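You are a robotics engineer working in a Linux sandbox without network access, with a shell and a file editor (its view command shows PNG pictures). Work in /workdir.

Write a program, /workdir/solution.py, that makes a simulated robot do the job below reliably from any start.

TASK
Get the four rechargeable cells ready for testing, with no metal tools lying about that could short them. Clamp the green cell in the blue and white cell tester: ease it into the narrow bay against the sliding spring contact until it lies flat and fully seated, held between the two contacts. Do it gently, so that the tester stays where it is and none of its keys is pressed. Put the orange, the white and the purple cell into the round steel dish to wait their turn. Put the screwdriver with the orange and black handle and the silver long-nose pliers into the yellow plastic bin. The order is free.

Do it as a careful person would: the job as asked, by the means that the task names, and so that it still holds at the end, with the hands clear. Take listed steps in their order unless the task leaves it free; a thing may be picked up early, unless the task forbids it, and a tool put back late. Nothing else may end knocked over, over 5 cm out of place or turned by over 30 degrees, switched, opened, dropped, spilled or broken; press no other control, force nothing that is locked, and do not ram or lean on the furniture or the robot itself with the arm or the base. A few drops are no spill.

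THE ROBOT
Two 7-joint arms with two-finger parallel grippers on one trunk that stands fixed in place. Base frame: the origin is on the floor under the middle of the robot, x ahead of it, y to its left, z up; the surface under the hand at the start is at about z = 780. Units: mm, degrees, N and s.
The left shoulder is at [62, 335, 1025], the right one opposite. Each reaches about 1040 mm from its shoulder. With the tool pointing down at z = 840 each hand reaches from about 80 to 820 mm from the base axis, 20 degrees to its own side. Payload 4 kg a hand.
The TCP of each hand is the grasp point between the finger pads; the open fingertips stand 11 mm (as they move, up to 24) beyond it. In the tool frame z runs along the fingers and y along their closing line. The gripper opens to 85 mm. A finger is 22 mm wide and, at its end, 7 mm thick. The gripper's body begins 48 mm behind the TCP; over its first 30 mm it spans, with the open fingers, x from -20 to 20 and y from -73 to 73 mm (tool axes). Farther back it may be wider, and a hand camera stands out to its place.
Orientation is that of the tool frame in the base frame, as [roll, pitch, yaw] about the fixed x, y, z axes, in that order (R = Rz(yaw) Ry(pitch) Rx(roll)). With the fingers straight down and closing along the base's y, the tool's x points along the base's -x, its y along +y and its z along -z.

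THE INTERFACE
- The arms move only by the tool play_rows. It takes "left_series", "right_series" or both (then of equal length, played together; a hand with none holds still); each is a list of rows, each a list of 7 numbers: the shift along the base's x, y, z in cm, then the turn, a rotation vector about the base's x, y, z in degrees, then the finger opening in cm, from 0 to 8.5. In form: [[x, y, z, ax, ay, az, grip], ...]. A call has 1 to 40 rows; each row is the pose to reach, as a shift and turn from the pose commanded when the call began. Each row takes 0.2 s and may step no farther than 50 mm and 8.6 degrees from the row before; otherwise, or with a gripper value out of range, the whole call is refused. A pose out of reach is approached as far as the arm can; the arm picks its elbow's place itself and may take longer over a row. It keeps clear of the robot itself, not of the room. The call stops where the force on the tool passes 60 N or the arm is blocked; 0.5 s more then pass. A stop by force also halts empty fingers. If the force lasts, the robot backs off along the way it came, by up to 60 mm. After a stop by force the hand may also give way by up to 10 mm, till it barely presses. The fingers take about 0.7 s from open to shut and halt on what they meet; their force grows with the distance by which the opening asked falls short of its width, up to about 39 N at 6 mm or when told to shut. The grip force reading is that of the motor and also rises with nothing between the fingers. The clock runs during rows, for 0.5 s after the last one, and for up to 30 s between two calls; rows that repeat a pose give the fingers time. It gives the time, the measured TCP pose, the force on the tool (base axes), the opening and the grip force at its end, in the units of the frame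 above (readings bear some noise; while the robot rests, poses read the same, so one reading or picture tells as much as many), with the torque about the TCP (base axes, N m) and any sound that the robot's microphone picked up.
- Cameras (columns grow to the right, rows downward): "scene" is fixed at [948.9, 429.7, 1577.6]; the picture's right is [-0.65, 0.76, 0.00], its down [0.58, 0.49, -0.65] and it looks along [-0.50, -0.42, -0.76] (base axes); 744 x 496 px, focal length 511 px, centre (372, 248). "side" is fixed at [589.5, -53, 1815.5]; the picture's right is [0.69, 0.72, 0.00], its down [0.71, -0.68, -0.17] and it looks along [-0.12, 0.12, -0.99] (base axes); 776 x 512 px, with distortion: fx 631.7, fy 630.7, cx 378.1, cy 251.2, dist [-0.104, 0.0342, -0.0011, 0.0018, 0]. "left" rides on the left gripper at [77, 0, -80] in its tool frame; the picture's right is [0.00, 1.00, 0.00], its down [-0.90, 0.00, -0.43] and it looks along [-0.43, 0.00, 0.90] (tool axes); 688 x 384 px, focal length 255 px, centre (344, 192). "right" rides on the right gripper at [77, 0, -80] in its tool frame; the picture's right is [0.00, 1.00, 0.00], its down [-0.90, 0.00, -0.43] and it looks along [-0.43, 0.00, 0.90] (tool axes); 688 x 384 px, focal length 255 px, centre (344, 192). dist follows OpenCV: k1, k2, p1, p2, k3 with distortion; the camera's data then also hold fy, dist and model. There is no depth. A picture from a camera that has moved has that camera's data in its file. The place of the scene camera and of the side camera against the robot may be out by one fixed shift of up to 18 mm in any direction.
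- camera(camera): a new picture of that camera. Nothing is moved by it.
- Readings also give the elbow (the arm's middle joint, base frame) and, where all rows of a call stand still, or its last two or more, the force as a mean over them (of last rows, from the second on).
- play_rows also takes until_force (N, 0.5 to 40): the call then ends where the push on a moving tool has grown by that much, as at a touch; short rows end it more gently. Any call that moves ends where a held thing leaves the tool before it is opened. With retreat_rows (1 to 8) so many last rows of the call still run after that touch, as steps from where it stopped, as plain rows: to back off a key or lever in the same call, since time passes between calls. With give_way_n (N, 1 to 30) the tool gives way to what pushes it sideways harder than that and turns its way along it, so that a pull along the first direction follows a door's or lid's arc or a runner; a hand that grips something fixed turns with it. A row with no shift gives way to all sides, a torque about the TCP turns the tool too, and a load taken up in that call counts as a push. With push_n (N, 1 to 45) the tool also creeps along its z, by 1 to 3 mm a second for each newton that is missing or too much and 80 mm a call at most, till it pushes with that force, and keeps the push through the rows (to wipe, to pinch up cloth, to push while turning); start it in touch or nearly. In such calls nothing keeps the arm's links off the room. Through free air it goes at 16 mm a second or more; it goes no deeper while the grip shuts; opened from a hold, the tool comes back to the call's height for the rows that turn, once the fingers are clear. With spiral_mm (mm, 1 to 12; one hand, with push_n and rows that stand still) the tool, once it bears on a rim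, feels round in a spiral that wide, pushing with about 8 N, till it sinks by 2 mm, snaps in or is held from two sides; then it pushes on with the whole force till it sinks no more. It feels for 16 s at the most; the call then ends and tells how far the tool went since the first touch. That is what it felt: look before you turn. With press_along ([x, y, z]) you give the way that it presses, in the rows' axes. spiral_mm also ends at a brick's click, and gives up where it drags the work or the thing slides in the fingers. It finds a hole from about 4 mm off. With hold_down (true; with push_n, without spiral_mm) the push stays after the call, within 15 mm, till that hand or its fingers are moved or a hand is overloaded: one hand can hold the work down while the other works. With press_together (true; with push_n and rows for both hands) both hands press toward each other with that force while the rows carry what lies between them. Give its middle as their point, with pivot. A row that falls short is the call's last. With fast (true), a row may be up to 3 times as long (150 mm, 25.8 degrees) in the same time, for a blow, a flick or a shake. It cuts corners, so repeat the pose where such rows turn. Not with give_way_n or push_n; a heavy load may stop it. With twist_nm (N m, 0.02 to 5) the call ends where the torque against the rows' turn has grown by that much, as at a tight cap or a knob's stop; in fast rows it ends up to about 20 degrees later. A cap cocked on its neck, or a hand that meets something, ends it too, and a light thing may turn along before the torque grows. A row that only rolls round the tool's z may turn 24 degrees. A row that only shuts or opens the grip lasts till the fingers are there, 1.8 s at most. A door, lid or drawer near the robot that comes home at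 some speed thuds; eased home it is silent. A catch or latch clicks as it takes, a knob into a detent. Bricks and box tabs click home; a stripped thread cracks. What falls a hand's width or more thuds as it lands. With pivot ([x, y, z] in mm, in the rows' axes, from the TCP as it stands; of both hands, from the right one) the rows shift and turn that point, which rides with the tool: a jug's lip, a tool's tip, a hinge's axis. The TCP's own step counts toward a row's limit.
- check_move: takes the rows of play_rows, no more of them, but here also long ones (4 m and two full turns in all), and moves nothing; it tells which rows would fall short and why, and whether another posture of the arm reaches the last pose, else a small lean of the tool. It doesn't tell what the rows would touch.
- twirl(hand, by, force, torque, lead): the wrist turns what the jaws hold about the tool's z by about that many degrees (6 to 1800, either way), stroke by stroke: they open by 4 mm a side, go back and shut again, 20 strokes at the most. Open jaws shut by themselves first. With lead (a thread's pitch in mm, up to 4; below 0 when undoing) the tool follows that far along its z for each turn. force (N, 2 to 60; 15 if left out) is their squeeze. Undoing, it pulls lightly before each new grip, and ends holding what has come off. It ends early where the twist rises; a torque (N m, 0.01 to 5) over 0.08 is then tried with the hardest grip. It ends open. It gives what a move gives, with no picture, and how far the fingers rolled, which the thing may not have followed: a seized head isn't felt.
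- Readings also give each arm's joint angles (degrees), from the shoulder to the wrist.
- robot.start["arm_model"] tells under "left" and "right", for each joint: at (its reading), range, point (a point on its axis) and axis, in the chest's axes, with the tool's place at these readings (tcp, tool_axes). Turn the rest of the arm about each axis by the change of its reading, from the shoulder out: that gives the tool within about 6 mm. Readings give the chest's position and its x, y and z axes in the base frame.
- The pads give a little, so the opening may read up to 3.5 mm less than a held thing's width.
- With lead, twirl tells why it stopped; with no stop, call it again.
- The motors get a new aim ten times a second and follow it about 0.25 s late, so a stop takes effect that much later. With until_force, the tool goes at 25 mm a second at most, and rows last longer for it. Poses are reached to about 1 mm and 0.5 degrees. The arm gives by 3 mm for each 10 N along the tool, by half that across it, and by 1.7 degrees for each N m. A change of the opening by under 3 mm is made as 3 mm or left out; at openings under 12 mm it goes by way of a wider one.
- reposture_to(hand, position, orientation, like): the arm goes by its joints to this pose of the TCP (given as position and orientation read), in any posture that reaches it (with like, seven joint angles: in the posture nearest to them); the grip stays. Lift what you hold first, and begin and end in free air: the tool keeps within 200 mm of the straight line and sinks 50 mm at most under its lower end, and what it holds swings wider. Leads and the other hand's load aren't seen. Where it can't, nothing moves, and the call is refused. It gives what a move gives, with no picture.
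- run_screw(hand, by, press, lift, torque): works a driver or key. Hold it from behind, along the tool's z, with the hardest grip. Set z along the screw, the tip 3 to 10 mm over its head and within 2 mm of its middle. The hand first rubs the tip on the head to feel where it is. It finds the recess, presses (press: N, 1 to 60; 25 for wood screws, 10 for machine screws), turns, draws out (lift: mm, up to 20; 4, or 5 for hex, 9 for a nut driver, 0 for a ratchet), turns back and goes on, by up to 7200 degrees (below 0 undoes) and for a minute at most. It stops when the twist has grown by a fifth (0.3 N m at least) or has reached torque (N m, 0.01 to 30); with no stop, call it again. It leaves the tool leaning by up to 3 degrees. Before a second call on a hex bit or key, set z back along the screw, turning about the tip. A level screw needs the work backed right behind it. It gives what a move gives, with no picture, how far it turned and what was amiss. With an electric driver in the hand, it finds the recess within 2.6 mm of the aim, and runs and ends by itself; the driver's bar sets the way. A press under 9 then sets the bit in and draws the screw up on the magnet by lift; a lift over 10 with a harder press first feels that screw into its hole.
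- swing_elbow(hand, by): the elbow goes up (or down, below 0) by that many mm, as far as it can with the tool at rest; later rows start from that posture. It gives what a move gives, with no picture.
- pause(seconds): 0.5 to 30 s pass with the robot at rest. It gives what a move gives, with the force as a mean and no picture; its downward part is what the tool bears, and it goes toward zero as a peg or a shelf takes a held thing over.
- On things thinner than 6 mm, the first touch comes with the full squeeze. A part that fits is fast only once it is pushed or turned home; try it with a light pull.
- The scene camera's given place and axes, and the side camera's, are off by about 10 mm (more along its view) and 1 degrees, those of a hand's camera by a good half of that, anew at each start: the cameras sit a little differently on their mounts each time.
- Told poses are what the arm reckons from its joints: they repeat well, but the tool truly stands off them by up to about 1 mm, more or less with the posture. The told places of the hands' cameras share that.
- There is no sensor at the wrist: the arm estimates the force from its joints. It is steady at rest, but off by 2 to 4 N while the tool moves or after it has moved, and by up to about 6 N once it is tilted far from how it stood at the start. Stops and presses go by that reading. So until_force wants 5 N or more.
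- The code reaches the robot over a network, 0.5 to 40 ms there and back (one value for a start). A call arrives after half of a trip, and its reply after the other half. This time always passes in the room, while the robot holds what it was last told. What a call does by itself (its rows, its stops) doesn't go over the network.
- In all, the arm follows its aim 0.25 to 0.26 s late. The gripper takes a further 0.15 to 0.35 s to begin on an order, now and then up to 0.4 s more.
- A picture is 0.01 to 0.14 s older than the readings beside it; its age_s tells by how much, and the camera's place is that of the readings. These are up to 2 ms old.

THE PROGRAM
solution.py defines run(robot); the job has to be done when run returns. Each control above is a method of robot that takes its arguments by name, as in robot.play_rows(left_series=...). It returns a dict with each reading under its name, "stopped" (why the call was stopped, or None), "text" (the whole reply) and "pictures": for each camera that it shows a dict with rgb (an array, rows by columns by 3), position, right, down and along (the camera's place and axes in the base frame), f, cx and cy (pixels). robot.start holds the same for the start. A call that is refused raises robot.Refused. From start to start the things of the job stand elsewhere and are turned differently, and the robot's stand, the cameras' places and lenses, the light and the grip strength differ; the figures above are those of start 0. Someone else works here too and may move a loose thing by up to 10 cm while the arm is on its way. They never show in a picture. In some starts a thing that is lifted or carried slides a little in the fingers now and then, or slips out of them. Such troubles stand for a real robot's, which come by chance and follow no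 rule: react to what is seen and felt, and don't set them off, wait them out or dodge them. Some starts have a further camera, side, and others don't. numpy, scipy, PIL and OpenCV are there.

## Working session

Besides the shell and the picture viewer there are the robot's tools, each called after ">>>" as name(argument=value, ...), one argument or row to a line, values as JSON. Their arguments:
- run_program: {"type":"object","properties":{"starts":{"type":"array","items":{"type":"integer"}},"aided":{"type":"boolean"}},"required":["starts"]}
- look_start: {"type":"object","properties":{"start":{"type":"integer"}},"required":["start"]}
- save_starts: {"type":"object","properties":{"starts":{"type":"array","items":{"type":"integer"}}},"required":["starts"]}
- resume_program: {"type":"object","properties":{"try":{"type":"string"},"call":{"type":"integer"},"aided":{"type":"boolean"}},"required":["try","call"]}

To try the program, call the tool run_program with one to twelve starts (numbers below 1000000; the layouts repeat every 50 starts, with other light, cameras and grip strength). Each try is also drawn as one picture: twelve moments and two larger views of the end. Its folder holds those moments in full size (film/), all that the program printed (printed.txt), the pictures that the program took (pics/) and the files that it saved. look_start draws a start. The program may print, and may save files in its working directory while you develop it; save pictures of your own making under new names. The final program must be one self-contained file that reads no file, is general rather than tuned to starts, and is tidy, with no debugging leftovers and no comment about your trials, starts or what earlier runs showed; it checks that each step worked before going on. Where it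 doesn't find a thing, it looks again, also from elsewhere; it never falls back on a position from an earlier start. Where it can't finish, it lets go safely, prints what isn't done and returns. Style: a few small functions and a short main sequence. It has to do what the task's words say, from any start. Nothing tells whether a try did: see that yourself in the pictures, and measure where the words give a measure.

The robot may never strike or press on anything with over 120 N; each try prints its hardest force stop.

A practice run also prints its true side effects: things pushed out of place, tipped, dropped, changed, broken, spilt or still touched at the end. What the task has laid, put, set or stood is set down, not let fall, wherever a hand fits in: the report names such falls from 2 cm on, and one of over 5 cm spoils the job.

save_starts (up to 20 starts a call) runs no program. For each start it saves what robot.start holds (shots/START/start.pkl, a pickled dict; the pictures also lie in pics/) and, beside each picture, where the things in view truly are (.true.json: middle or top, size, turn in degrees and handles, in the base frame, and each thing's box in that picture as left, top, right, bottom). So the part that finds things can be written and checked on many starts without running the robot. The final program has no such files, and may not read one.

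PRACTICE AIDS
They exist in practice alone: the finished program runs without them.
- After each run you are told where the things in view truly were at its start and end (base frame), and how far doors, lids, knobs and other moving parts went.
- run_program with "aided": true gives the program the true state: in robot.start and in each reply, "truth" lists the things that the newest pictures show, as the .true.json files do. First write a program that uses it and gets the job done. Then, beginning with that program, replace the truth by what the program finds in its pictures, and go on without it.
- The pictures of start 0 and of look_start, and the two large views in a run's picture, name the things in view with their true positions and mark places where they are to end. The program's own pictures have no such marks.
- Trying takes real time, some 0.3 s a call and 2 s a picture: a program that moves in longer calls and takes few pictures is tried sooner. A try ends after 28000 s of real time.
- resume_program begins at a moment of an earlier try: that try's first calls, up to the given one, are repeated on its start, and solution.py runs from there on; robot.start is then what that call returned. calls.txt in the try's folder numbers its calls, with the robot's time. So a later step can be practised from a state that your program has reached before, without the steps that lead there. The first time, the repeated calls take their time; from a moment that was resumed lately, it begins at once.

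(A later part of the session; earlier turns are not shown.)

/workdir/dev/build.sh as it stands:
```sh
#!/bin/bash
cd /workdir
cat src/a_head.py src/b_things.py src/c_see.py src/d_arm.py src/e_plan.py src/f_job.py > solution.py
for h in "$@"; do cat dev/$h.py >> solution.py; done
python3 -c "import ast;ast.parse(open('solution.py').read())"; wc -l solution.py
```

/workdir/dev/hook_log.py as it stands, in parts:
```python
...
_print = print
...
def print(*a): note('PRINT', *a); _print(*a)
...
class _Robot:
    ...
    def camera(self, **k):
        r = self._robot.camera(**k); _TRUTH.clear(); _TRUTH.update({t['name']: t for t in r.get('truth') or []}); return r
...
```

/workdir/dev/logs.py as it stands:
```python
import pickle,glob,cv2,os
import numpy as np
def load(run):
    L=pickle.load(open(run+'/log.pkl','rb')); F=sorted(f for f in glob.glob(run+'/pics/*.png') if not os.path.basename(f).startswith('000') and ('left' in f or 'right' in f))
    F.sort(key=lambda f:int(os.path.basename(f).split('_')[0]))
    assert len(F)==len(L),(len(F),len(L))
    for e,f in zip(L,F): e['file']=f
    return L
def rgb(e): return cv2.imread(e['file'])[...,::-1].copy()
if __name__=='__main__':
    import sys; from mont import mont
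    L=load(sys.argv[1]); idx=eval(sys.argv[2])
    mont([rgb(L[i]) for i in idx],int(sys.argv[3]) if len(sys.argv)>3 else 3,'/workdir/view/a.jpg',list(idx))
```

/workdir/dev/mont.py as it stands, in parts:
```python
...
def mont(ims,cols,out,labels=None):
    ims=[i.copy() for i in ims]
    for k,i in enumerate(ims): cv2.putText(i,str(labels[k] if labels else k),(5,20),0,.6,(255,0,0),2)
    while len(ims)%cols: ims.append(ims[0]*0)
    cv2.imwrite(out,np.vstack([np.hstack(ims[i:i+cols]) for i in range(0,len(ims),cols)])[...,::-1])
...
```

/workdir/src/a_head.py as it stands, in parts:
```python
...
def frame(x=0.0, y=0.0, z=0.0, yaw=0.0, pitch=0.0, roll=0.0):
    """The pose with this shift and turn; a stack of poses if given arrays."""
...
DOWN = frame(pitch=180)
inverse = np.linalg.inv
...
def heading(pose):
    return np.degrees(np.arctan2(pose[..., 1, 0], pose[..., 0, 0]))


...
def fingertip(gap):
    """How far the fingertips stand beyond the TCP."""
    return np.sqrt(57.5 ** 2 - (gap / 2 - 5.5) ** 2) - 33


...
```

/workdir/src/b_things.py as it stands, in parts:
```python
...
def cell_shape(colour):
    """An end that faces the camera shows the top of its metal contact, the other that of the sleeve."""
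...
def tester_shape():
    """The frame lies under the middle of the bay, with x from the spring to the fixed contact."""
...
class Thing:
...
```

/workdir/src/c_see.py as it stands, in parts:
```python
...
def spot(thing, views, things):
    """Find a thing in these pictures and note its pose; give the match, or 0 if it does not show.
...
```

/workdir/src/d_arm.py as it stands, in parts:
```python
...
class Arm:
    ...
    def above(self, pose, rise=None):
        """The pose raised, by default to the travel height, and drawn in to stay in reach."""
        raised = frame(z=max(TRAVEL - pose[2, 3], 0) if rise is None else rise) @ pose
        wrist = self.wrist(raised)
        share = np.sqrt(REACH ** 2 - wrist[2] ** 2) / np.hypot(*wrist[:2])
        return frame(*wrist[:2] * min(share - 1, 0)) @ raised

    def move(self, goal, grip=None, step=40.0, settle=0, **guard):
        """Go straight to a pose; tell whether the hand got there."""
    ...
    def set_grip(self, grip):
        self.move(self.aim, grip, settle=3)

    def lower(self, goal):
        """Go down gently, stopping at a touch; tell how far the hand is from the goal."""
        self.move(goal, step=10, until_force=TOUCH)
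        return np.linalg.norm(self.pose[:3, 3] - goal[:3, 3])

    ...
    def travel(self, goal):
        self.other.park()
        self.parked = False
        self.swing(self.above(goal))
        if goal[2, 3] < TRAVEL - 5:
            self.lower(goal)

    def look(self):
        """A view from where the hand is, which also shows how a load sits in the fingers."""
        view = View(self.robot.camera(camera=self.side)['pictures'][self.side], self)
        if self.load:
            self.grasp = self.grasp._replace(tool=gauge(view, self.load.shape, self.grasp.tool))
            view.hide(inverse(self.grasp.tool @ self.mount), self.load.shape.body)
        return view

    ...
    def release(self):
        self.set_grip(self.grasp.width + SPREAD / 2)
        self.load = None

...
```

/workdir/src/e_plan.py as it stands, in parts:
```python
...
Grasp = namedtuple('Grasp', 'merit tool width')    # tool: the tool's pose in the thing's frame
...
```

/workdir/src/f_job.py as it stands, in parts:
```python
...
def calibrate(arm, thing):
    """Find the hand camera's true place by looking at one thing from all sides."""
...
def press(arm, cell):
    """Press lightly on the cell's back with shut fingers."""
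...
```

```bash
cd /workdir; for r in 004 005 006 007 008 009; do echo "== $r"; wc -l runs/${r}_start8/solution.py; tail -32 runs/${r}_start8/printed.txt | cut -c1-190; done 2>&1 | head -150; python3 dev/logs.py runs/016_start20 "[53,54,55,59]" 2
```

```text
== 004
64 runs/004_start8/solution.py
Traceback (most recent call last):
  File "solution.py", line 49, in run
    Rr.go([300, -400, 1150], Rz(-60) @ DOWN)
    ~~~~~^^^^^^^^^^^^^^^^^^^^^^^^^^^^^^^^^^^
  File "solution.py", line 25, in go
    r = s.robot.play_rows(**{s.side+'_series': [[float(v) for v in x] for x in rows]}, **kw)
Refused: 8.52 is not a number from 0 to 8.5
== 005
64 runs/005_start8/solution.py
[ 367.21381454  161.86381562 1039.02950529]
[ 385.          181.42762908 1039.17236876]
[351.12665644 165.         996.98543479]
[ 437.   165.  1032.9]
[ 385.           80.64055973 1020.97009481]
[381.6572131  161.6572131  990.83199942]
[616.55786397 172.55786397 959.51290216]
[586.19803687 163.45041775 937.72      ]
[750.53579353 110.9205892  882.43278494]
[763.5        106.20577137 883.6       ]
!! None ['left hand out of reach, approached as far as the arm can: row 4 (row 4: joint 3, 4 at its end (1 is at the shoulder); short by 3.0 mm and 4.0 degrees)']
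[576.30297757   3.59656931 953.47150059]
[569.88171271  27.52538767 952.34792483]
[ 412.  -157.   988.9]
[ 464.  -105.   988.9]
[ 464.81085559 -160.81477564  871.51      ]
[ 461.48315927 -145.15919534  853.53749506]
[ 459.51629855 -135.90584317  850.59168631]
[ 470.05266764 -146.51647213  853.53749506]
[ 480.53038384 -153.48635845  852.27110864]
[ 451.77315499 -159.59889614  853.45      ]
[ 429.99662566 -164.22764034  842.97203852]
[ 470.83627813 -162.73631846  871.07044582]
[ 467.51364155 -173.53038384  852.27110864]
[ 493.83350182 -150.65869343  943.75      ]
== 006
71 runs/006_start8/solution.py
hop 2.4 [-0.8  0.   0.4] [-30.0, -12.5, 2.0, 98.1, 0.3, 94.2, 122.0] 121.45421426012933
hop 16.4 [0.1 0.2 0.2] [36.1, 16.8, -16.8, 98.8, 5.4, 65.4, -120.7] -115.86451443776053
hop 30.0 [ 0.1 -0.3 -0.1] [33.2, 17.1, -20.6, 98.8, 6.6, 65.4, 58.3] 64.13548556223947
[320.  -29.2 807.5] [ 1.2 -0.9  1.9]
[319.9 -29.3 807.6] 14.1 [ 1.  -1.1  2.3] 35.8
{'green rechargeable cell': ([319.0, -29.0, 787.0], -156.0, 0, None, [780.0, 794.0])}
[319.9 -29.5 987.2] 14.1 {'green rechargeable cell': ([319.0, -29.0, 967.0], -156.0, 0, None, [960.0, 974.0])}
hop 40.7 [-0.1  0.  -0.4] [20.0, 20.5, -4.1, 90.5, 1.5, 69.2, -13.1] -12.38309533553661
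[ 464.3 -157.3  857.8] 14.1 {'green rechargeable cell': ([464.0, -157.0, 837.0], 101.0, 0, None, [830.0, 845.0]), 'blue and white cell tester': ([505.0, -160.0, 795.0], -90.0, 0, None, [780.
== 007
86 runs/007_start8/solution.py
hop 2.4 [-0.8  0.   0.4] [-30.0, -12.5, 2.0, 98.1, 0.3, 94.2, 122.0] 121.45421426012933
hop 16.4 [0.1 0.2 0.2] [36.1, 16.8, -16.8, 98.8, 5.4, 65.4, -120.7] -115.86451443776053
hop 28.4 [ 0.5  0.4 -0.2] [18.5, 20.6, -6.3, 90.3, 2.3, 69.2, -13.8] -12.38309533553661
(0, 30, -15) at [-0.6  0.2 30.5] F [ 0.4 -2.4  1.3] 14.1 {'green rechargeable cell': ([463.0, -157.0, 828.0], -79.0, 15, None, [815.0, 842.0]), 'blue and white cell tester': ([505.0, -160.0,
(3.5, 20, -15) at [ 3.4  0.3 20. ] F [-1.5  0.2  0.6] 14.1 {'green rechargeable cell': ([467.0, -156.0, 818.0], -79.0, 15, None, [805.0, 831.0]), 'blue and white cell tester': ([505.0, -160.
(3.5, 15, -15) at [ 3.1  0.  15.1] F [-0.3 -0.5  2.2] 14.1 {'green rechargeable cell': ([467.0, -156.0, 813.0], -79.0, 15, None, [800.0, 827.0]), 'tester spring contact': ([440.0, -162.0, 80
(2.5, 15, -15) at [ 3.1  0.  15.2] F [-0.3 -0.5  2.1] 14.1 {'green rechargeable cell': ([467.0, -156.0, 813.0], -79.0, 15, None, [800.0, 827.0]), 'tester spring contact': ([440.0, -162.0, 80
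(1.5, 15, -15) at [ 1.2  0.4 14.9] F [ 0.3 -0.9  0.7] 14.1 {'green rechargeable cell': ([465.0, -156.0, 813.0], -79.0, 15, None, [800.0, 826.0]), 'blue and white cell tester': ([505.0, -160.
(0.5, 15, -15) at [ 0.2 -0.2 14.7] F [ 0.9 -0.2  0.8] 14.1 {'green rechargeable cell': ([465.0, -157.0, 813.0], -79.0, 15, None, [799.0, 826.0]), 'blue and white cell tester': ([505.0, -160.
(-0.5, 15, -15) at [-0.9  0.5 14.7] F [ 0.9 -1.   0.4] 14.1 {'green rechargeable cell': ([463.0, -157.0, 813.0], -79.0, 15, None, [799.0, 826.0]), 'blue and white cell tester': ([504.0, -160
(-1.5, 15, -15) at [-1.8 -0.1 15.5] F [ 1.4 -0.8  0.5] 14.1 {'green rechargeable cell': ([462.0, -157.0, 814.0], -79.0, 15, None, [800.0, 827.0]), 'blue and white cell tester': ([503.0, -160
(-2.5, 15, -15) at [-1.8 -0.1 15.4] F [ 1.6 -0.7  0.3] 14.1 {'green rechargeable cell': ([462.0, -157.0, 814.0], -79.0, 15, None, [800.0, 827.0]), 'blue and white cell tester': ([503.0, -160
(-3.5, 15, -15) at [-4.1  0.1 15.3] F [ 1.  -0.8  0.2] 14.1 {'green rechargeable cell': ([460.0, -158.0, 814.0], -79.0, 15, None, [800.0, 827.0]), 'blue and white cell tester': ([501.0, -160
(3.5, 15, -15) at [ 3.   0.2 14.9] F [-1.5 -0.3 -1.1] 14.1 {'green rechargeable cell': ([467.0, -156.0, 813.0], -79.0, 15, None, [799.0, 826.0]), 'tester spring contact': ([436.0, -163.0, 80
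(3.5, 30, -15) at [ 3.4  0.4 30. ] F [ 0.4 -1.  -1.9] 14.1 
(-2, 30, 15) at [-2.  -0.2 30.3] F [-2.  -0.3 -2.4] 14.1 
(-2, 15, 15) at [-1.7 -0.1 19.5] F [-3.7 -3.1  9.8] 14.1 {'green rechargeable cell': ([463.0, -157.0, 817.0], -78.0, 14, None, [804.0, 831.0]), 'blue and white cell tester': ([501.0, -160.0,
(-1, 15, 15) at [-1.5  0.  19.4] F [-3.5 -2.9  9.8] 14.1 {'green rechargeable cell': ([463.0, -157.0, 817.0], -78.0, 14, None, [804.0, 831.0]), 'blue and white cell tester': ([502.0, -160.0,
(0, 15, 15) at [-0.5  0.3 19.6] F [-3.8 -1.5  8.4] 14.1 {'green rechargeable cell': ([464.0, -157.0, 817.0], -78.0, 14, None, [804.0, 831.0]), 'blue and white cell tester': ([503.0, -160.0, 
(1, 15, 15) at [ 0.9  0.2 19.4] F [-3.8 -2.2  7.8] 14.1 {'green rechargeable cell': ([465.0, -157.0, 817.0], -78.0, 14, None, [804.0, 831.0]), 'blue and white cell tester': ([504.0, -160.0, 
(2, 15, 15) at [ 1.9  0.1 19.3] F [-4.8 -2.2  6.9] 14.1 {'green rechargeable cell': ([466.0, -156.0, 817.0], -78.0, 14, None, [804.0, 831.0]), 'blue and white cell tester': ([505.0, -159.0, 
(3, 15, 15) at [ 3.2  0.2 19.4] F [-5.5 -2.6  7.4] 14.1 {'green rechargeable cell': ([467.0, -156.0, 817.0], -78.0, 14, None, [804.0, 831.0]), 'blue and white cell tester': ([506.0, -159.0, 
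(4, 15, 15) at [ 4.2  0.1 19.6] F [-4.9 -2.3  7.2] 14.1 {'green rechargeable cell': ([468.0, -156.0, 817.0], -78.0, 14, None, [804.0, 831.0]), 'blue and white cell tester': ([507.0, -159.0, 
== 008
78 runs/008_start8/solution.py
[-2 30 15] at [-2.2 -0.  30.3] F [-0.  -1.  -2.2] 14.1 
[-2 15 15] at [-2.5 -0.1 15.4] F [-1.2  0.6 -1.1] 14.1 [('green re', [462.0, -157.0, 813.0], 15, None), ('blue and', [505.0, -160.0, 795.0], 0, None)]
[-0.5 15.  15. ] at [-1.4  0.2 15.4] F [-1.5  0.4 -0.7] 14.1 [('green re', [463.0, -157.0, 813.0], 15, None), ('blue and', [505.0, -160.0, 795.0], 0, None)]
[ 1 15 15] at [ 0.6  0.1 14.9] F [-3.2  0.9 -2.2] 14.1 [('green re', [465.0, -157.0, 813.0], 15, None), ('blue and', [505.0, -159.0, 795.0], 0, None)]
[ 2.5 15.  15. ] at [ 2.3 -0.4 14.8] F [-2.7  1.  -2.9] 14.1 [('green re', [466.0, -157.0, 813.0], 15, None), ('blue and', [507.0, -159.0, 795.0], 0, None)]
[ 2.5 13.2 12. ] at [ 1.9  0.2 13.5] F [-1.2 -0.3  0.1] 14.1 [('green re', [466.0, -156.0, 811.0], 12, None), ('blue and', [507.0, -159.0, 795.0], 0, None)]
[ 2.5 11.9  9. ] at [ 2.8  0.2 14.3] F [0.9 0.3 1.7] 14.1 [('green re', [467.0, -156.0, 812.0], 9, None), ('blue and', [507.0, -159.0, 795.0], 0, None)]
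[ 2.5 10.6  6. ] at [ 2.  -0.3 11.1] F [-0.6 -1.4 -0.4] 14.1 [('green re', [466.0, -157.0, 809.0], 6, None), ('blue and', [507.0, -159.0, 795.0], 0, None)]
[2.5 9.7 4. ] at [ 2.5 -0.2 10.8] F [-0.1 -2.   0.1] 14.1 [('green re', [467.0, -157.0, 809.0], 4, None), ('blue and', [507.0, -159.0, 795.0], 0, None)]
[ 2.5 40.   0. ] at [ 2.1  0.2 39.9] F [-0.3 -1.  -2.1] 22.8 [('green re', [467.0, -156.0, 809.0], 4, None), ('blue and', [507.0, -159.0, 795.0], 0, None)]
[ 0 20  0] at [-0.5  0.3 20. ] F [ 0.7 -0.6 -0.4] 0.0 
[ 0 18  0] at [-0.5  0.3 18.1] F [ 0.4 -0.5 -0.8] 0.0 [('green re', [467.0, -156.0, 805.0], 1, None), ('blue and', [507.0, -159.0, 795.0], 0, None)]
[ 0.  16.5  0. ] at [-0.2  0.2 17.2] F [-0.5 -0.2  1.3] 0.0 [('green re', [467.0, -156.0, 805.0], 1, None), ('blue and', [507.0, -159.0, 795.0], 0, None)]
[ 0 15  0] at [-0.2  0.2 17.1] F [-0.9 -0.   3.4] 0.0 [('green re', [467.0, -156.0, 805.0], 1, None), ('blue and', [507.0, -159.0, 795.0], 0, None)]
[ 0.  13.5  0. ] at [-0.2  0.4 17. ] F [-1.2 -0.5  5.6] 0.0 [('green re', [467.0, -156.0, 805.0], 1, None), ('blue and', [507.0, -159.0, 795.0], 0, None)]
[ 0 40  0] at [-0.5 -0.3 39.9] F [-0.1 -1.3 -2.4] 0.0 [('green re', [467.0, -156.0, 805.0], 1, None), ('blue and', [507.0, -159.0, 795.0], 0, None)]
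== 009
71 runs/009_start8/solution.py
[{'name': 'green rechargeable cell', 'centre': [467.0, -156.0, 805.0], 'size': [14.0, 50.0, 14.0], 'yaw': -79.0, 'tilt': 1, 'foot_top_z': [798.0, 812.0]}, {'name': 'tester spring contact', '
[{'name': 'green rechargeable cell', 'centre': [467.0, -156.0, 805.0], 'size': [14.0, 50.0, 14.0], 'yaw': -79.0, 'tilt': 1, 'foot_top_z': [798.0, 812.0]}, {'name': 'tester spring contact', '
[{'name': 'green rechargeable cell', 'centre': [467.0, -156.0, 805.0], 'size': [14.0, 50.0, 14.0], 'yaw': -79.0, 'tilt': 1, 'foot_top_z': [798.0, 812.0]}, {'name': 'tester spring contact', '
[-11.8  -2.   38.5] [ 0.9 -0.9  1. ]
[-11.5  -1.8  38. ] [ 0.5 -1.9  4.2]
[-11.4  -1.6  37.8] [-0.9 -2.5  7.6]
[{'name': 'green rechargeable cell', 'centre': [467.0, -156.0, 805.0], 'size': [14.0, 50.0, 14.0], 'yaw': -79.0, 'tilt': 2, 'foot_top_z': [798.0, 813.0]}, {'name': 'tester spring contact', '
[{'name': 'green rechargeable cell', 'centre': [467.0, -156.0, 805.0], 'size': [14.0, 50.0, 14.0], 'yaw': -79.0, 'tilt': 2, 'foot_top_z': [798.0, 813.0]}, {'name': 'tester spring contact', '
[{'name': 'green rechargeable cell', 'centre': [467.0, -156.0, 805.0], 'size': [14.0, 50.0, 14.0], 'yaw': -79.0, 'tilt': 2, 'foot_top_z': [798.0, 813.0]}, {'name': 'tester spring contact', '
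[13.7  3.1 37.7] [ 0.4 -1.   1.4]
[13.8  3.2 37.5] [-0.5 -1.1  4.8]
[13.8  3.3 37.3] [-1.1 -1.4  7. ]
[{'name': 'green rechargeable cell', 'centre': [467.0, -156.0, 805.0], 'size': [14.0, 50.0, 14.0], 'yaw': -79.0, 'tilt': 3, 'foot_top_z': [798.0, 813.0]}, {'name': 'tester spring contact', '
[{'name': 'green rechargeable cell', 'centre': [467.0, -156.0, 805.0], 'size': [14.0, 50.0, 14.0], 'yaw': -79.0, 'tilt': 3, 'foot_top_z': [798.0, 813.0]}, {'name': 'tester spring contact', '
[{'name': 'green rechargeable cell', 'centre': [467.0, -156.0, 805.0], 'size': [14.0, 50.0, 14.0], 'yaw': -79.0, 'tilt': 3, 'foot_top_z': [798.0, 813.0]}, {'name': 'tester spring contact', '
```

View /workdir/view/a.jpg

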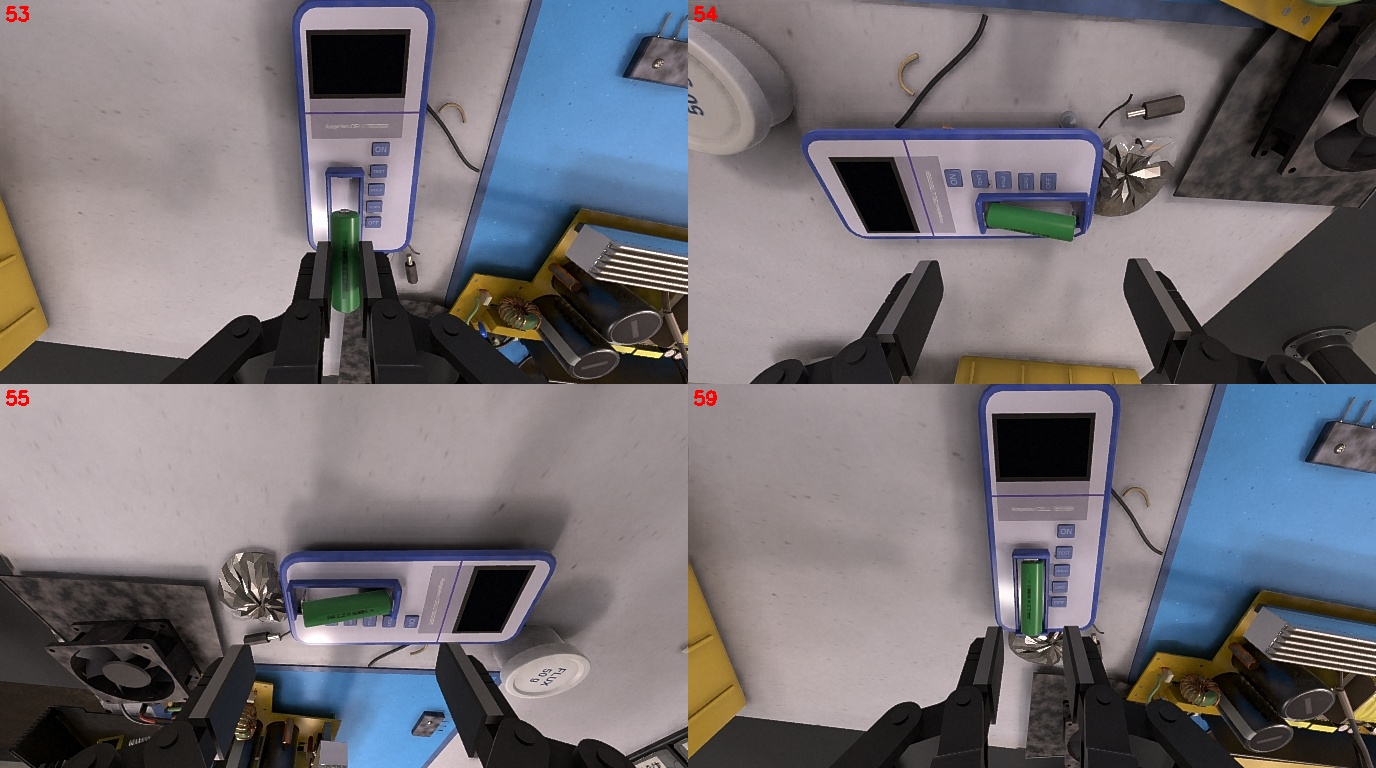

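```bash
cd /workdir; ls runs/005_start8/pics/*.png | tail -14; cat > dev/d3.py <<'E'
from vis import *
F=sorted(glob.glob('/workdir/runs/005_start8/pics/*right.png'))[-10:]
ims=[cv2.imread(f)[...,::-1] for f in F]
mont([cv2.resize(im[20:330,150:540],None,fx=1.3,fy=1.3,interpolation=cv2.INTER_CUBIC) for im in ims],4,'/workdir/view/a.jpg',[f[-13:-10] for f in F])
E
cd dev; python3 d3.py; grep -o "'tester spring contact', [^}]*}" ../runs/009_start8/printed.txt | head -1
```

```text
runs/005_start8/pics/043_right.png
runs/005_start8/pics/046_right.png
runs/005_start8/pics/048_right.png
runs/005_start8/pics/050_right.png
runs/005_start8/pics/053_right.png
runs/005_start8/pics/055_right.png
runs/005_start8/pics/057_right.png
runs/005_start8/pics/060_right.png
runs/005_start8/pics/068_left.png
runs/005_start8/pics/071_left.png
runs/005_start8/pics/073_left.png
runs/005_start8/pics/075_left.png
runs/005_start8/pics/078_left.png
runs/005_start8/pics/080_left.png
'tester spring contact', 'centre': [442.0, -161.0, 804.0], 'moves': 'slides', 'axis': [-0.98, -0.19, 0.0], 'now': 0.4, 'shut_open': [0.0, 4.0]}
```

View /workdir/view/a.jpg

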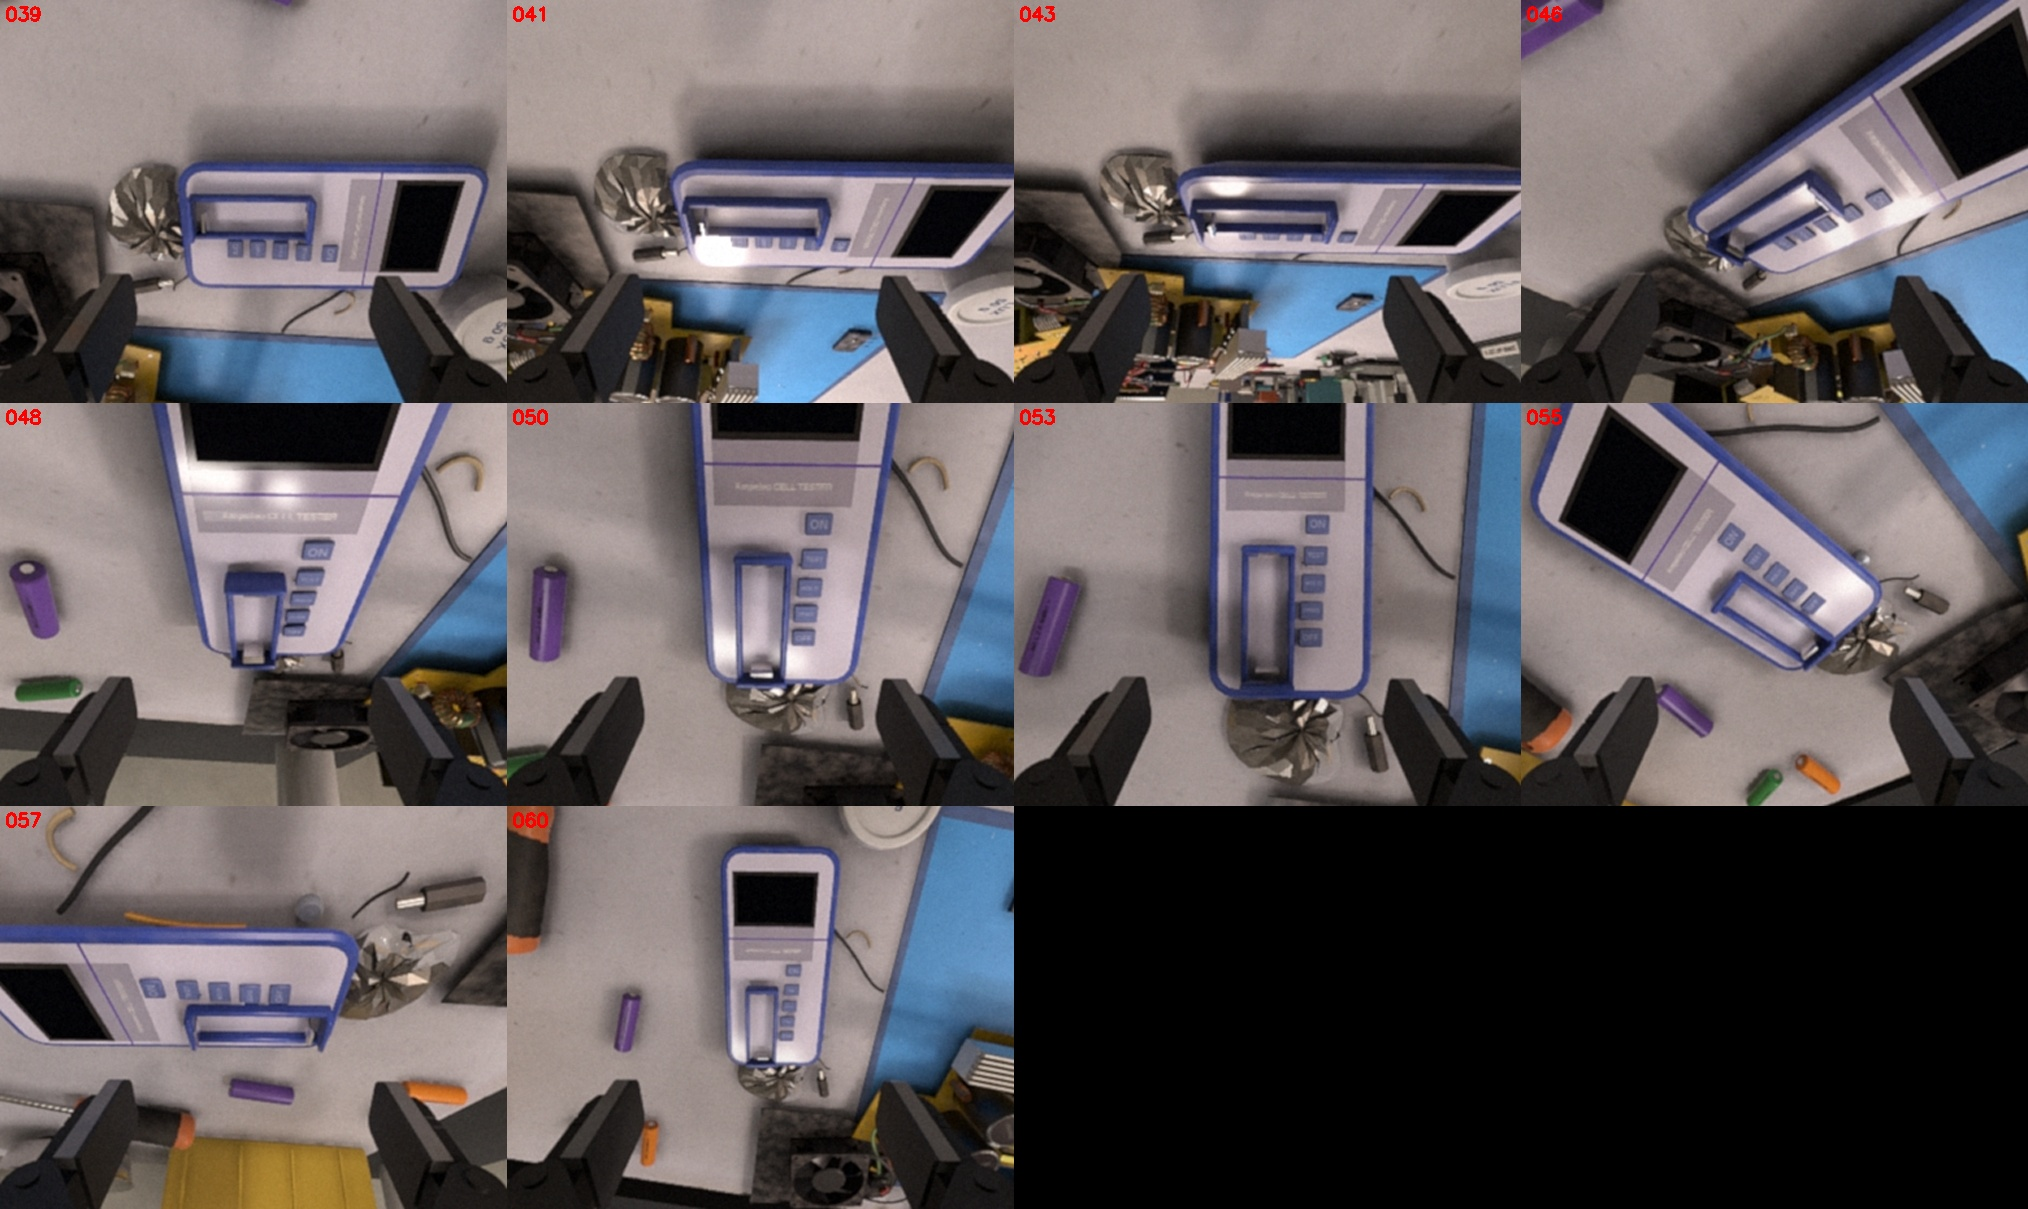

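```bash
cd /workdir; cat > dev/hook_exp2.py <<'E'

# ======== seating experiment
def run(robot):
    robot = _Robot(robot)
    left, right = arms = Arm(robot, 'left'), Arm(robot, 'right')
    left.other, right.other = right, left
    tester = Thing('tester', tester_shape()); cell = Thing('green cell', cell_shape('green'), home=tester); arm = right
    def tr(n): return _TRUTH.get(n)
    def cellpose():
        t = tr('green rechargeable cell'); c = t['centre']; return frame(c[0], c[1], c[2] - 7, t['yaw'] + 90)
    def goto(p, **k):
        if abs((heading(arm.aim @ DOWN) - heading(p @ DOWN) + 180) % 360 - 180) > 100: arm.travel(arm.above(p))
        arm.move(p, **k)
    def near(P, bite):
        ts = [frame(0, 0, 7, y) @ DOWN @ frame(z=bite - fingertip(14)) for y in (0, 180)]
        return min(ts, key=lambda t: abs((heading(P @ t @ DOWN) - 191 + 180) % 360 - 180))
    try:
        calibrate(right, tester)
        arm.travel(frame(330, -100, 990, 191) @ DOWN); robot.camera(camera='scene')
        T0 = tester.pose; SPOT = T0 @ frame(75, 95, 0); flipped = 0
        for method, off, pol, *rest in TRIALS:
            P = cellpose(); inbay = P[2, 3] > 790; t = near(P, (1.3 if P[2, 3] < 800 else 3) if inbay else 4)
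            goto(arm.above(P @ t, 45), grip=28, settle=2); arm.lower(P @ t); arm.set_grip(0); arm.move(arm.above(arm.aim, 45), step=15)
            if arm.gap < 10: _print('lost'); arm.set_grip(30); robot.camera(camera='scene'); continue
            Pn = P @ frame(yaw=0 if t[0, 0] < 0 else 180); now = 0 if abs((heading(P) - heading(arm.aim @ DOWN)) % 360 - 180) < 90 else 1
            t0 = frame(0, 0, 7, 180) @ DOWN @ frame(z=(1.3 if inbay else 4) - fingertip(14))
            S = SPOT @ frame(yaw=0 if now == pol else 90); goto(arm.above(S @ t0, 70)); arm.move(frame(z=1) @ S @ t0, step=15); arm.set_grip(26); arm.move(arm.above(arm.aim, 45), step=15)
            S = SPOT @ frame(yaw=0 if now == pol else -90); t = frame(0, 0, 7, 180) @ DOWN @ frame(z=4 - fingertip(14))
            arm.travel(arm.above(S @ t)); arm.set_grip(30); arm.move(arm.above(S @ t, 50)); cell.pose = S; spot(cell, [arm.look()], []); S = cell.pose; t = near(S, 4)
            arm.move(arm.above(S @ t, 15)); arm.lower(S @ t); arm.set_grip(0); arm.load, arm.grasp = cell, Grasp(0, t, 14); arm.move(arm.above(arm.aim, 70), step=15)
            def target(along, height, tilt):
                tool = arm.grasp.tool
                return (frame(along, 0, 18 + height, pitch=tilt) @ frame(yaw=0 if tool[0, 0] > 0 else 180) @ frame(z=-7) @ tool)
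            way = METHODS[method](off)
            arm.travel(arm.above(tester.pose @ target(*way[0]))); arm.move(arm.above(tester.pose @ target(*way[0]), 40)); v = arm.look(); spot(tester, [v], []); Tb = tester.pose; g = (inverse(t) @ arm.grasp.tool)[0, 3]
            arm.move(tester.pose @ target(way[0][0], 40, way[0][2])); arm.lower(tester.pose @ target(*way[0])); F = []
            for w in way[1:]: arm.move(tester.pose @ target(*w), step=0.8); F.append(round(arm.reply['right_force'][2]))
            arm.release(); arm.move(arm.above(arm.aim, 25), step=10); robot.camera(camera='right'); c1 = tr('green rechargeable cell')
            press(arm, cell); v = arm.look(); spot(tester, [v], []); c = tr('green rechargeable cell'); s = tr('tester spring contact'); d = inverse(Tb) @ tester.pose
            _print(method, 'off', off, 'pol', pol, 'OK  ' if c['centre'][2] < 806.5 else 'FAIL', 'before', c1['centre'][2], c1['tilt'], 'after', c['centre'][2], c['tilt'], c['yaw'], 'spring', s and s['now'], 'F', F, 'tester', np.round(d[:2, 3], 1), round(float(heading(d)), 1), 'gauge', round(g, 1))
    except Exception: _print(_tb.format_exc())
    open('log.txt', 'w').write('\n'.join(_OUT) + '\n')
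METHODS = {'t13': lambda o: [(-2 + min(o, 0), 14, 13), (0.5 + o, 14, 13), (0.75 + o, 11.85, 6.5), (1 + o, 9.7, 0)],
           't7': lambda o: [(-2 + min(o, 0), 17, 7), (0.5 + o, 17, 7), (0.75 + o, 12, 7), (1 + o, 9.7, 0)],
           'flat': lambda o: [(o, 22, 0), (o, 15, 0), (o, 9.7, 0)]}
TRIALS = [(m, o, p) for p in (0, 1) for m, offs in (('t13', (0, -1, 1, -2)), ('flat', (0, -1, 1, -2, 2)), ('t7', (0, -1, 1, -2))) for o in offs]
E
dev/build.sh tr hook_log hook_exp2
```

```text
1052 solution.py
```

>>> run_program(
  starts=[20],
  aided=true,
)

```text
start 20: the program ran to its end; ended at 1311 s after 971 calls; force stops 0; side effects: none; picture: runs/017_start20/film.png
truly, at the start (base frame, mm): green rechargeable cell middle [260.0, -29.0, 787.0], turned 1.0 degrees; cell tester bay top [414.0, -207.0, 798.0], turned -78.0 degrees; orange rechargeable cell middle [257.0, -149.0, 787.0], turned -91.0 degrees; steel parts dish middle [570.0, 110.0, 801.0], turned -90.0 degrees; white rechargeable cell middle [583.0, -159.0, 787.0], turned -109.0 degrees; purple rechargeable cell middle [423.0, -109.0, 787.0], turned 55.0 degrees; cross screwdriver middle [541.0, -9.0, 795.0], turned -173.0 degrees; hardware bin middle [335.0, 115.0, 842.0], turned -90.0 degrees; long-nose pliers middle [710.0, 40.0, 783.0], turned 0.0 degrees; tester hold button middle [432.0, -225.0, 800.0], slid to -0.0 (shut 0.0, open 2.0); tester zero button middle [420.0, -226.0, 800.0], slid to -0.0 (shut 0.0, open 2.0); tester test button middle [445.0, -223.0, 800.0], slid to -0.0 (shut 0.0, open 2.0); tester off button middle [408.0, -229.0, 800.0], slid to -0.0 (shut 0.0, open 2.0); tester on button middle [459.0, -221.0, 800.0], slid to -0.0 (shut 0.0, open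 2.0); blue and white cell tester middle [455.0, -210.0, 795.0], turned -90.0 degrees; shielding bag with spare parts middle [356.0, -230.0, 786.0], turned -90.0 degrees
truly, at the end (base frame, mm): green rechargeable cell middle [405.0, -193.0, 811.0], turned 115.0 degrees; cell tester bay top [407.0, -194.0, 798.0], turned -78.0 degrees; orange rechargeable cell middle [257.0, -149.0, 787.0], turned -91.0 degrees; steel parts dish middle [570.0, 110.0, 801.0], turned -90.0 degrees; white rechargeable cell middle [583.0, -159.0, 787.0], turned -109.0 degrees; purple rechargeable cell middle [422.0, -111.0, 787.0], turned 55.0 degrees; cross screwdriver middle [541.0, -9.0, 795.0], turned -173.0 degrees; hardware bin middle [335.0, 114.0, 842.0], turned -90.0 degrees; long-nose pliers middle [710.0, 40.0, 783.0], turned 0.0 degrees; tester zero button middle [413.0, -213.0, 800.0], slid to -0.0 (shut 0.0, open 2.0); tester off button middle [401.0, -216.0, 800.0], slid to -0.0 (shut 0.0, open 2.0); tester hold button middle [425.0, -212.0, 800.0], slid to -0.0 (shut 0.0, open 2.0); tester test button middle [438.0, -210.0, 800.0], slid to -0.0 (shut 0.0, open 2.0); tester on button middle [452.0, -207.0, 800.0], slid to -0.0 (shut 0.0, open 2.0); blue and white cell tester middle [448.0, -196.0, 795.0], turned -90.0 degrees; shielding bag with spare parts middle [356.0, -230.0, 786.0], turned -90.0 degrees
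truly, parts that move: tester hold button slides from 0 (shut) to 2 (open) mm: -0 at the start, -0 to -0 on the way, -0 at the end; tester zero button slides from 0 (shut) to 2 (open) mm: -0 at the start, -0 to -0 on the way, -0 at the end; tester test button slides from 0 (shut) to 2 (open) mm: -0 at the start, -0 to -0 on the way, -0 at the end; tester off button slides from 0 (shut) to 2 (open) mm: -0 at the start, -0 to -0 on the way, -0 at the end; tester on button slides from 0 (shut) to 2 (open) mm: -0 at the start, -0 to -0 on the way, -0 at the end; alcohol spray trigger turns from 0 (shut) to 20 (open) degrees: -0 at the start, -0 to -0 on the way, -0 at the end; pliers handle turns from 0 (shut) to 28 (open) degrees: -0 at the start, -0 to -0 on the way, -0 at the end; tester spring contact slides from 0 (shut) to 4 (open) mm: -0 at the start, -0 to 0.6 on the way, -0 at the end
08.0 17 after 808.0 18 -80.0 spring None F [0, 7] tester [-0.9 -0.3] 0.1 gauge -1.4
flat off -1 pol 0 FAIL before 808.0 9 after 808.0 11 -79.0 spring None F [11, 8] tester [-1.9 -0.1] 0.4 gauge -1.8
flat off 1 pol 0 FAIL before 808.0 17 after 808.0 20 -81.0 spring None F [1, 8] tester [-0.8  0.2] 0.0 gauge -1.2
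flat off -2 pol 0 FAIL before 810.0 20 after 810.0 20 -75.0 spring None F [10, 11] tester [-0.   0.2] -0.0 gauge -1.2
flat off 2 pol 0 FAIL before 808.0 17 after 808.0 18 -80.0 spring None F [0, 9] tester [ 0.2 -0.1] -0.1 gauge -1.7
t7 off 0 pol 0 OK   before 808.0 15 after 805.0 15 -78.0 spring None F [1, 1, 4] tester [ 0.5 -1.4] 0.6 gauge -1.6
t7 off -1 pol 0 OK   before 810.0 17 after 805.0 16 -78.0 spring None F [0, 8, 5] tester [-0.3 -0.5] 0.1 gauge -1.4
t7 off 1 pol 0 FAIL before 808.0 17 after 808.0 17 -79.0 spring None F [0, 9, 7] tester [ 0.5 -0.1] 0.1 gauge -1.5
t7 off -2 pol 0 FAIL before 810.0 47 after 810.0 47 -64.0 spring None F [1, 10, 10] tester [-0.4  0. ] 0.1 gauge -2.8
t13 off 0 pol 1 OK   before 809.0 44 after 805.0 45 101.0 spring 0.5 F [-1, 1, 0] tester [1.1 0.2] 0.1 gauge 0.1
t13 off -1 pol 1 OK   before 808.0 46 after 805.0 45 101.0 spring 0.5 F [-2, -1, 0] tester [-0.2  0. ] 0.2 gauge -0.4
t13 off 1 pol 1 OK   before 809.0 44 after 805.0 45 101.0 spring 0.5 F [0, -1, 0] tester [ 2.4 -0.2] 0.2 gauge -0.9
t13 off -2 pol 1 OK   before 808.0 46 after 805.0 45 101.0 spring 0.5 F [-2, -2, -1] tester [-1.4 -0.3] 0.2 gauge -0.2
flat off 0 pol 1 OK   before 808.0 46 after 805.0 45 101.0 spring 0.5 F [0, 3] tester [0.1 0.6] 0.1 gauge 0.1
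flat off -1 pol 1 OK   before 808.0 45 after 805.0 45 101.0 spring 0.5 F [1, 3] tester [-1.5 -0. ] 0.3 gauge 0.0
flat off 1 pol 1 FAIL before 813.0 46 after 810.0 46 114.0 spring 0.6 F [8, 10] tester [1.5 0.1] 0.0 gauge -0.4
flat off -2 pol 1 OK   before 809.0 34 after 805.0 33 103.0 spring 0.5 F [0, 8] tester [-1.   0.3] 0.1 gauge -0.3
flat off 2 pol 1 FAIL before 810.0 33 after 810.0 31 111.0 spring -0.0 F [5, 12] tester [0.6 0.1] -0.0 gauge -0.2
t7 off 0 pol 1 OK   before 808.0 45 after 805.0 45 102.0 spring 0.4 F [-1, -1, -1] tester [0.5 1.4] -0.3 gauge 0.2
t7 off -1 pol 1 OK   before 808.0 44 after 805.0 45 102.0 spring 0.5 F [-1, 0, -2] tester [-0.2 -0.6] 0.4 gauge -0.4
t7 off 1 pol 1 OK   before 808.0 44 after 805.0 45 102.0 spring 0.5 F [0, 0, 1] tester [1.6 0.2] -0.1 gauge 0.0
t7 off -2 pol 1 FAIL before 811.0 47 after 811.0 47 115.0 spring None F [-1, 7, 8] tester [ 0.6 -0.4] 0.1 gauge -0.5
```

```bash
cd /workdir; cat runs/017_start20/printed.txt | head -8; cat > dev/d3.py <<'E'
from vis import *
F=sorted(glob.glob('/workdir/runs/017_start20/pics/*right.png'),key=lambda f:int(os.path.basename(f).split('_')[0]))[7:]
print(len(F))
F=[F[4*k+j] for k in (0,1,13,14) for j in (0,1,2,3)]
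ims=[cv2.imread(f)[...,::-1] for f in F]
mont([cv2.resize(im[130:330,280:410],None,fx=2.2,fy=2.2,interpolation=cv2.INTER_CUBIC) for im in ims],8,'/workdir/view/a.jpg',[f[-13:-10] for f in F])
E
cd dev; python3 d3.py
```

```text
t13 off 0 pol 0 OK   before 809.0 5 after 805.0 3 -78.0 spring None F [0, -2, 3] tester [0.9 0.5] 0.1 gauge -1.7
t13 off -1 pol 0 FAIL before 810.0 20 after 810.0 20 -74.0 spring None F [2, 7, 6] tester [ 1.1 -0.3] -0.0 gauge -1.3
t13 off 1 pol 0 OK   before 809.0 14 after 805.0 14 -78.0 spring None F [-1, 0, 3] tester [ 1.7 -0.8] 0.4 gauge -1.0
t13 off -2 pol 0 FAIL before 810.0 21 after 810.0 21 -74.0 spring None F [2, 11, 10] tester [0.3 0.1] 0.0 gauge -1.3
flat off 0 pol 0 FAIL before 808.0 17 after 808.0 18 -80.0 spring None F [0, 7] tester [-0.9 -0.3] 0.1 gauge -1.4
flat off -1 pol 0 FAIL before 808.0 9 after 808.0 11 -79.0 spring None F [11, 8] tester [-1.9 -0.1] 0.4 gauge -1.8
flat off 1 pol 0 FAIL before 808.0 17 after 808.0 20 -81.0 spring None F [1, 8] tester [-0.8  0.2] 0.0 gauge -1.2
flat off -2 pol 0 FAIL before 810.0 20 after 810.0 20 -75.0 spring None F [10, 11] tester [-0.   0.2] -0.0 gauge -1.2
104
```

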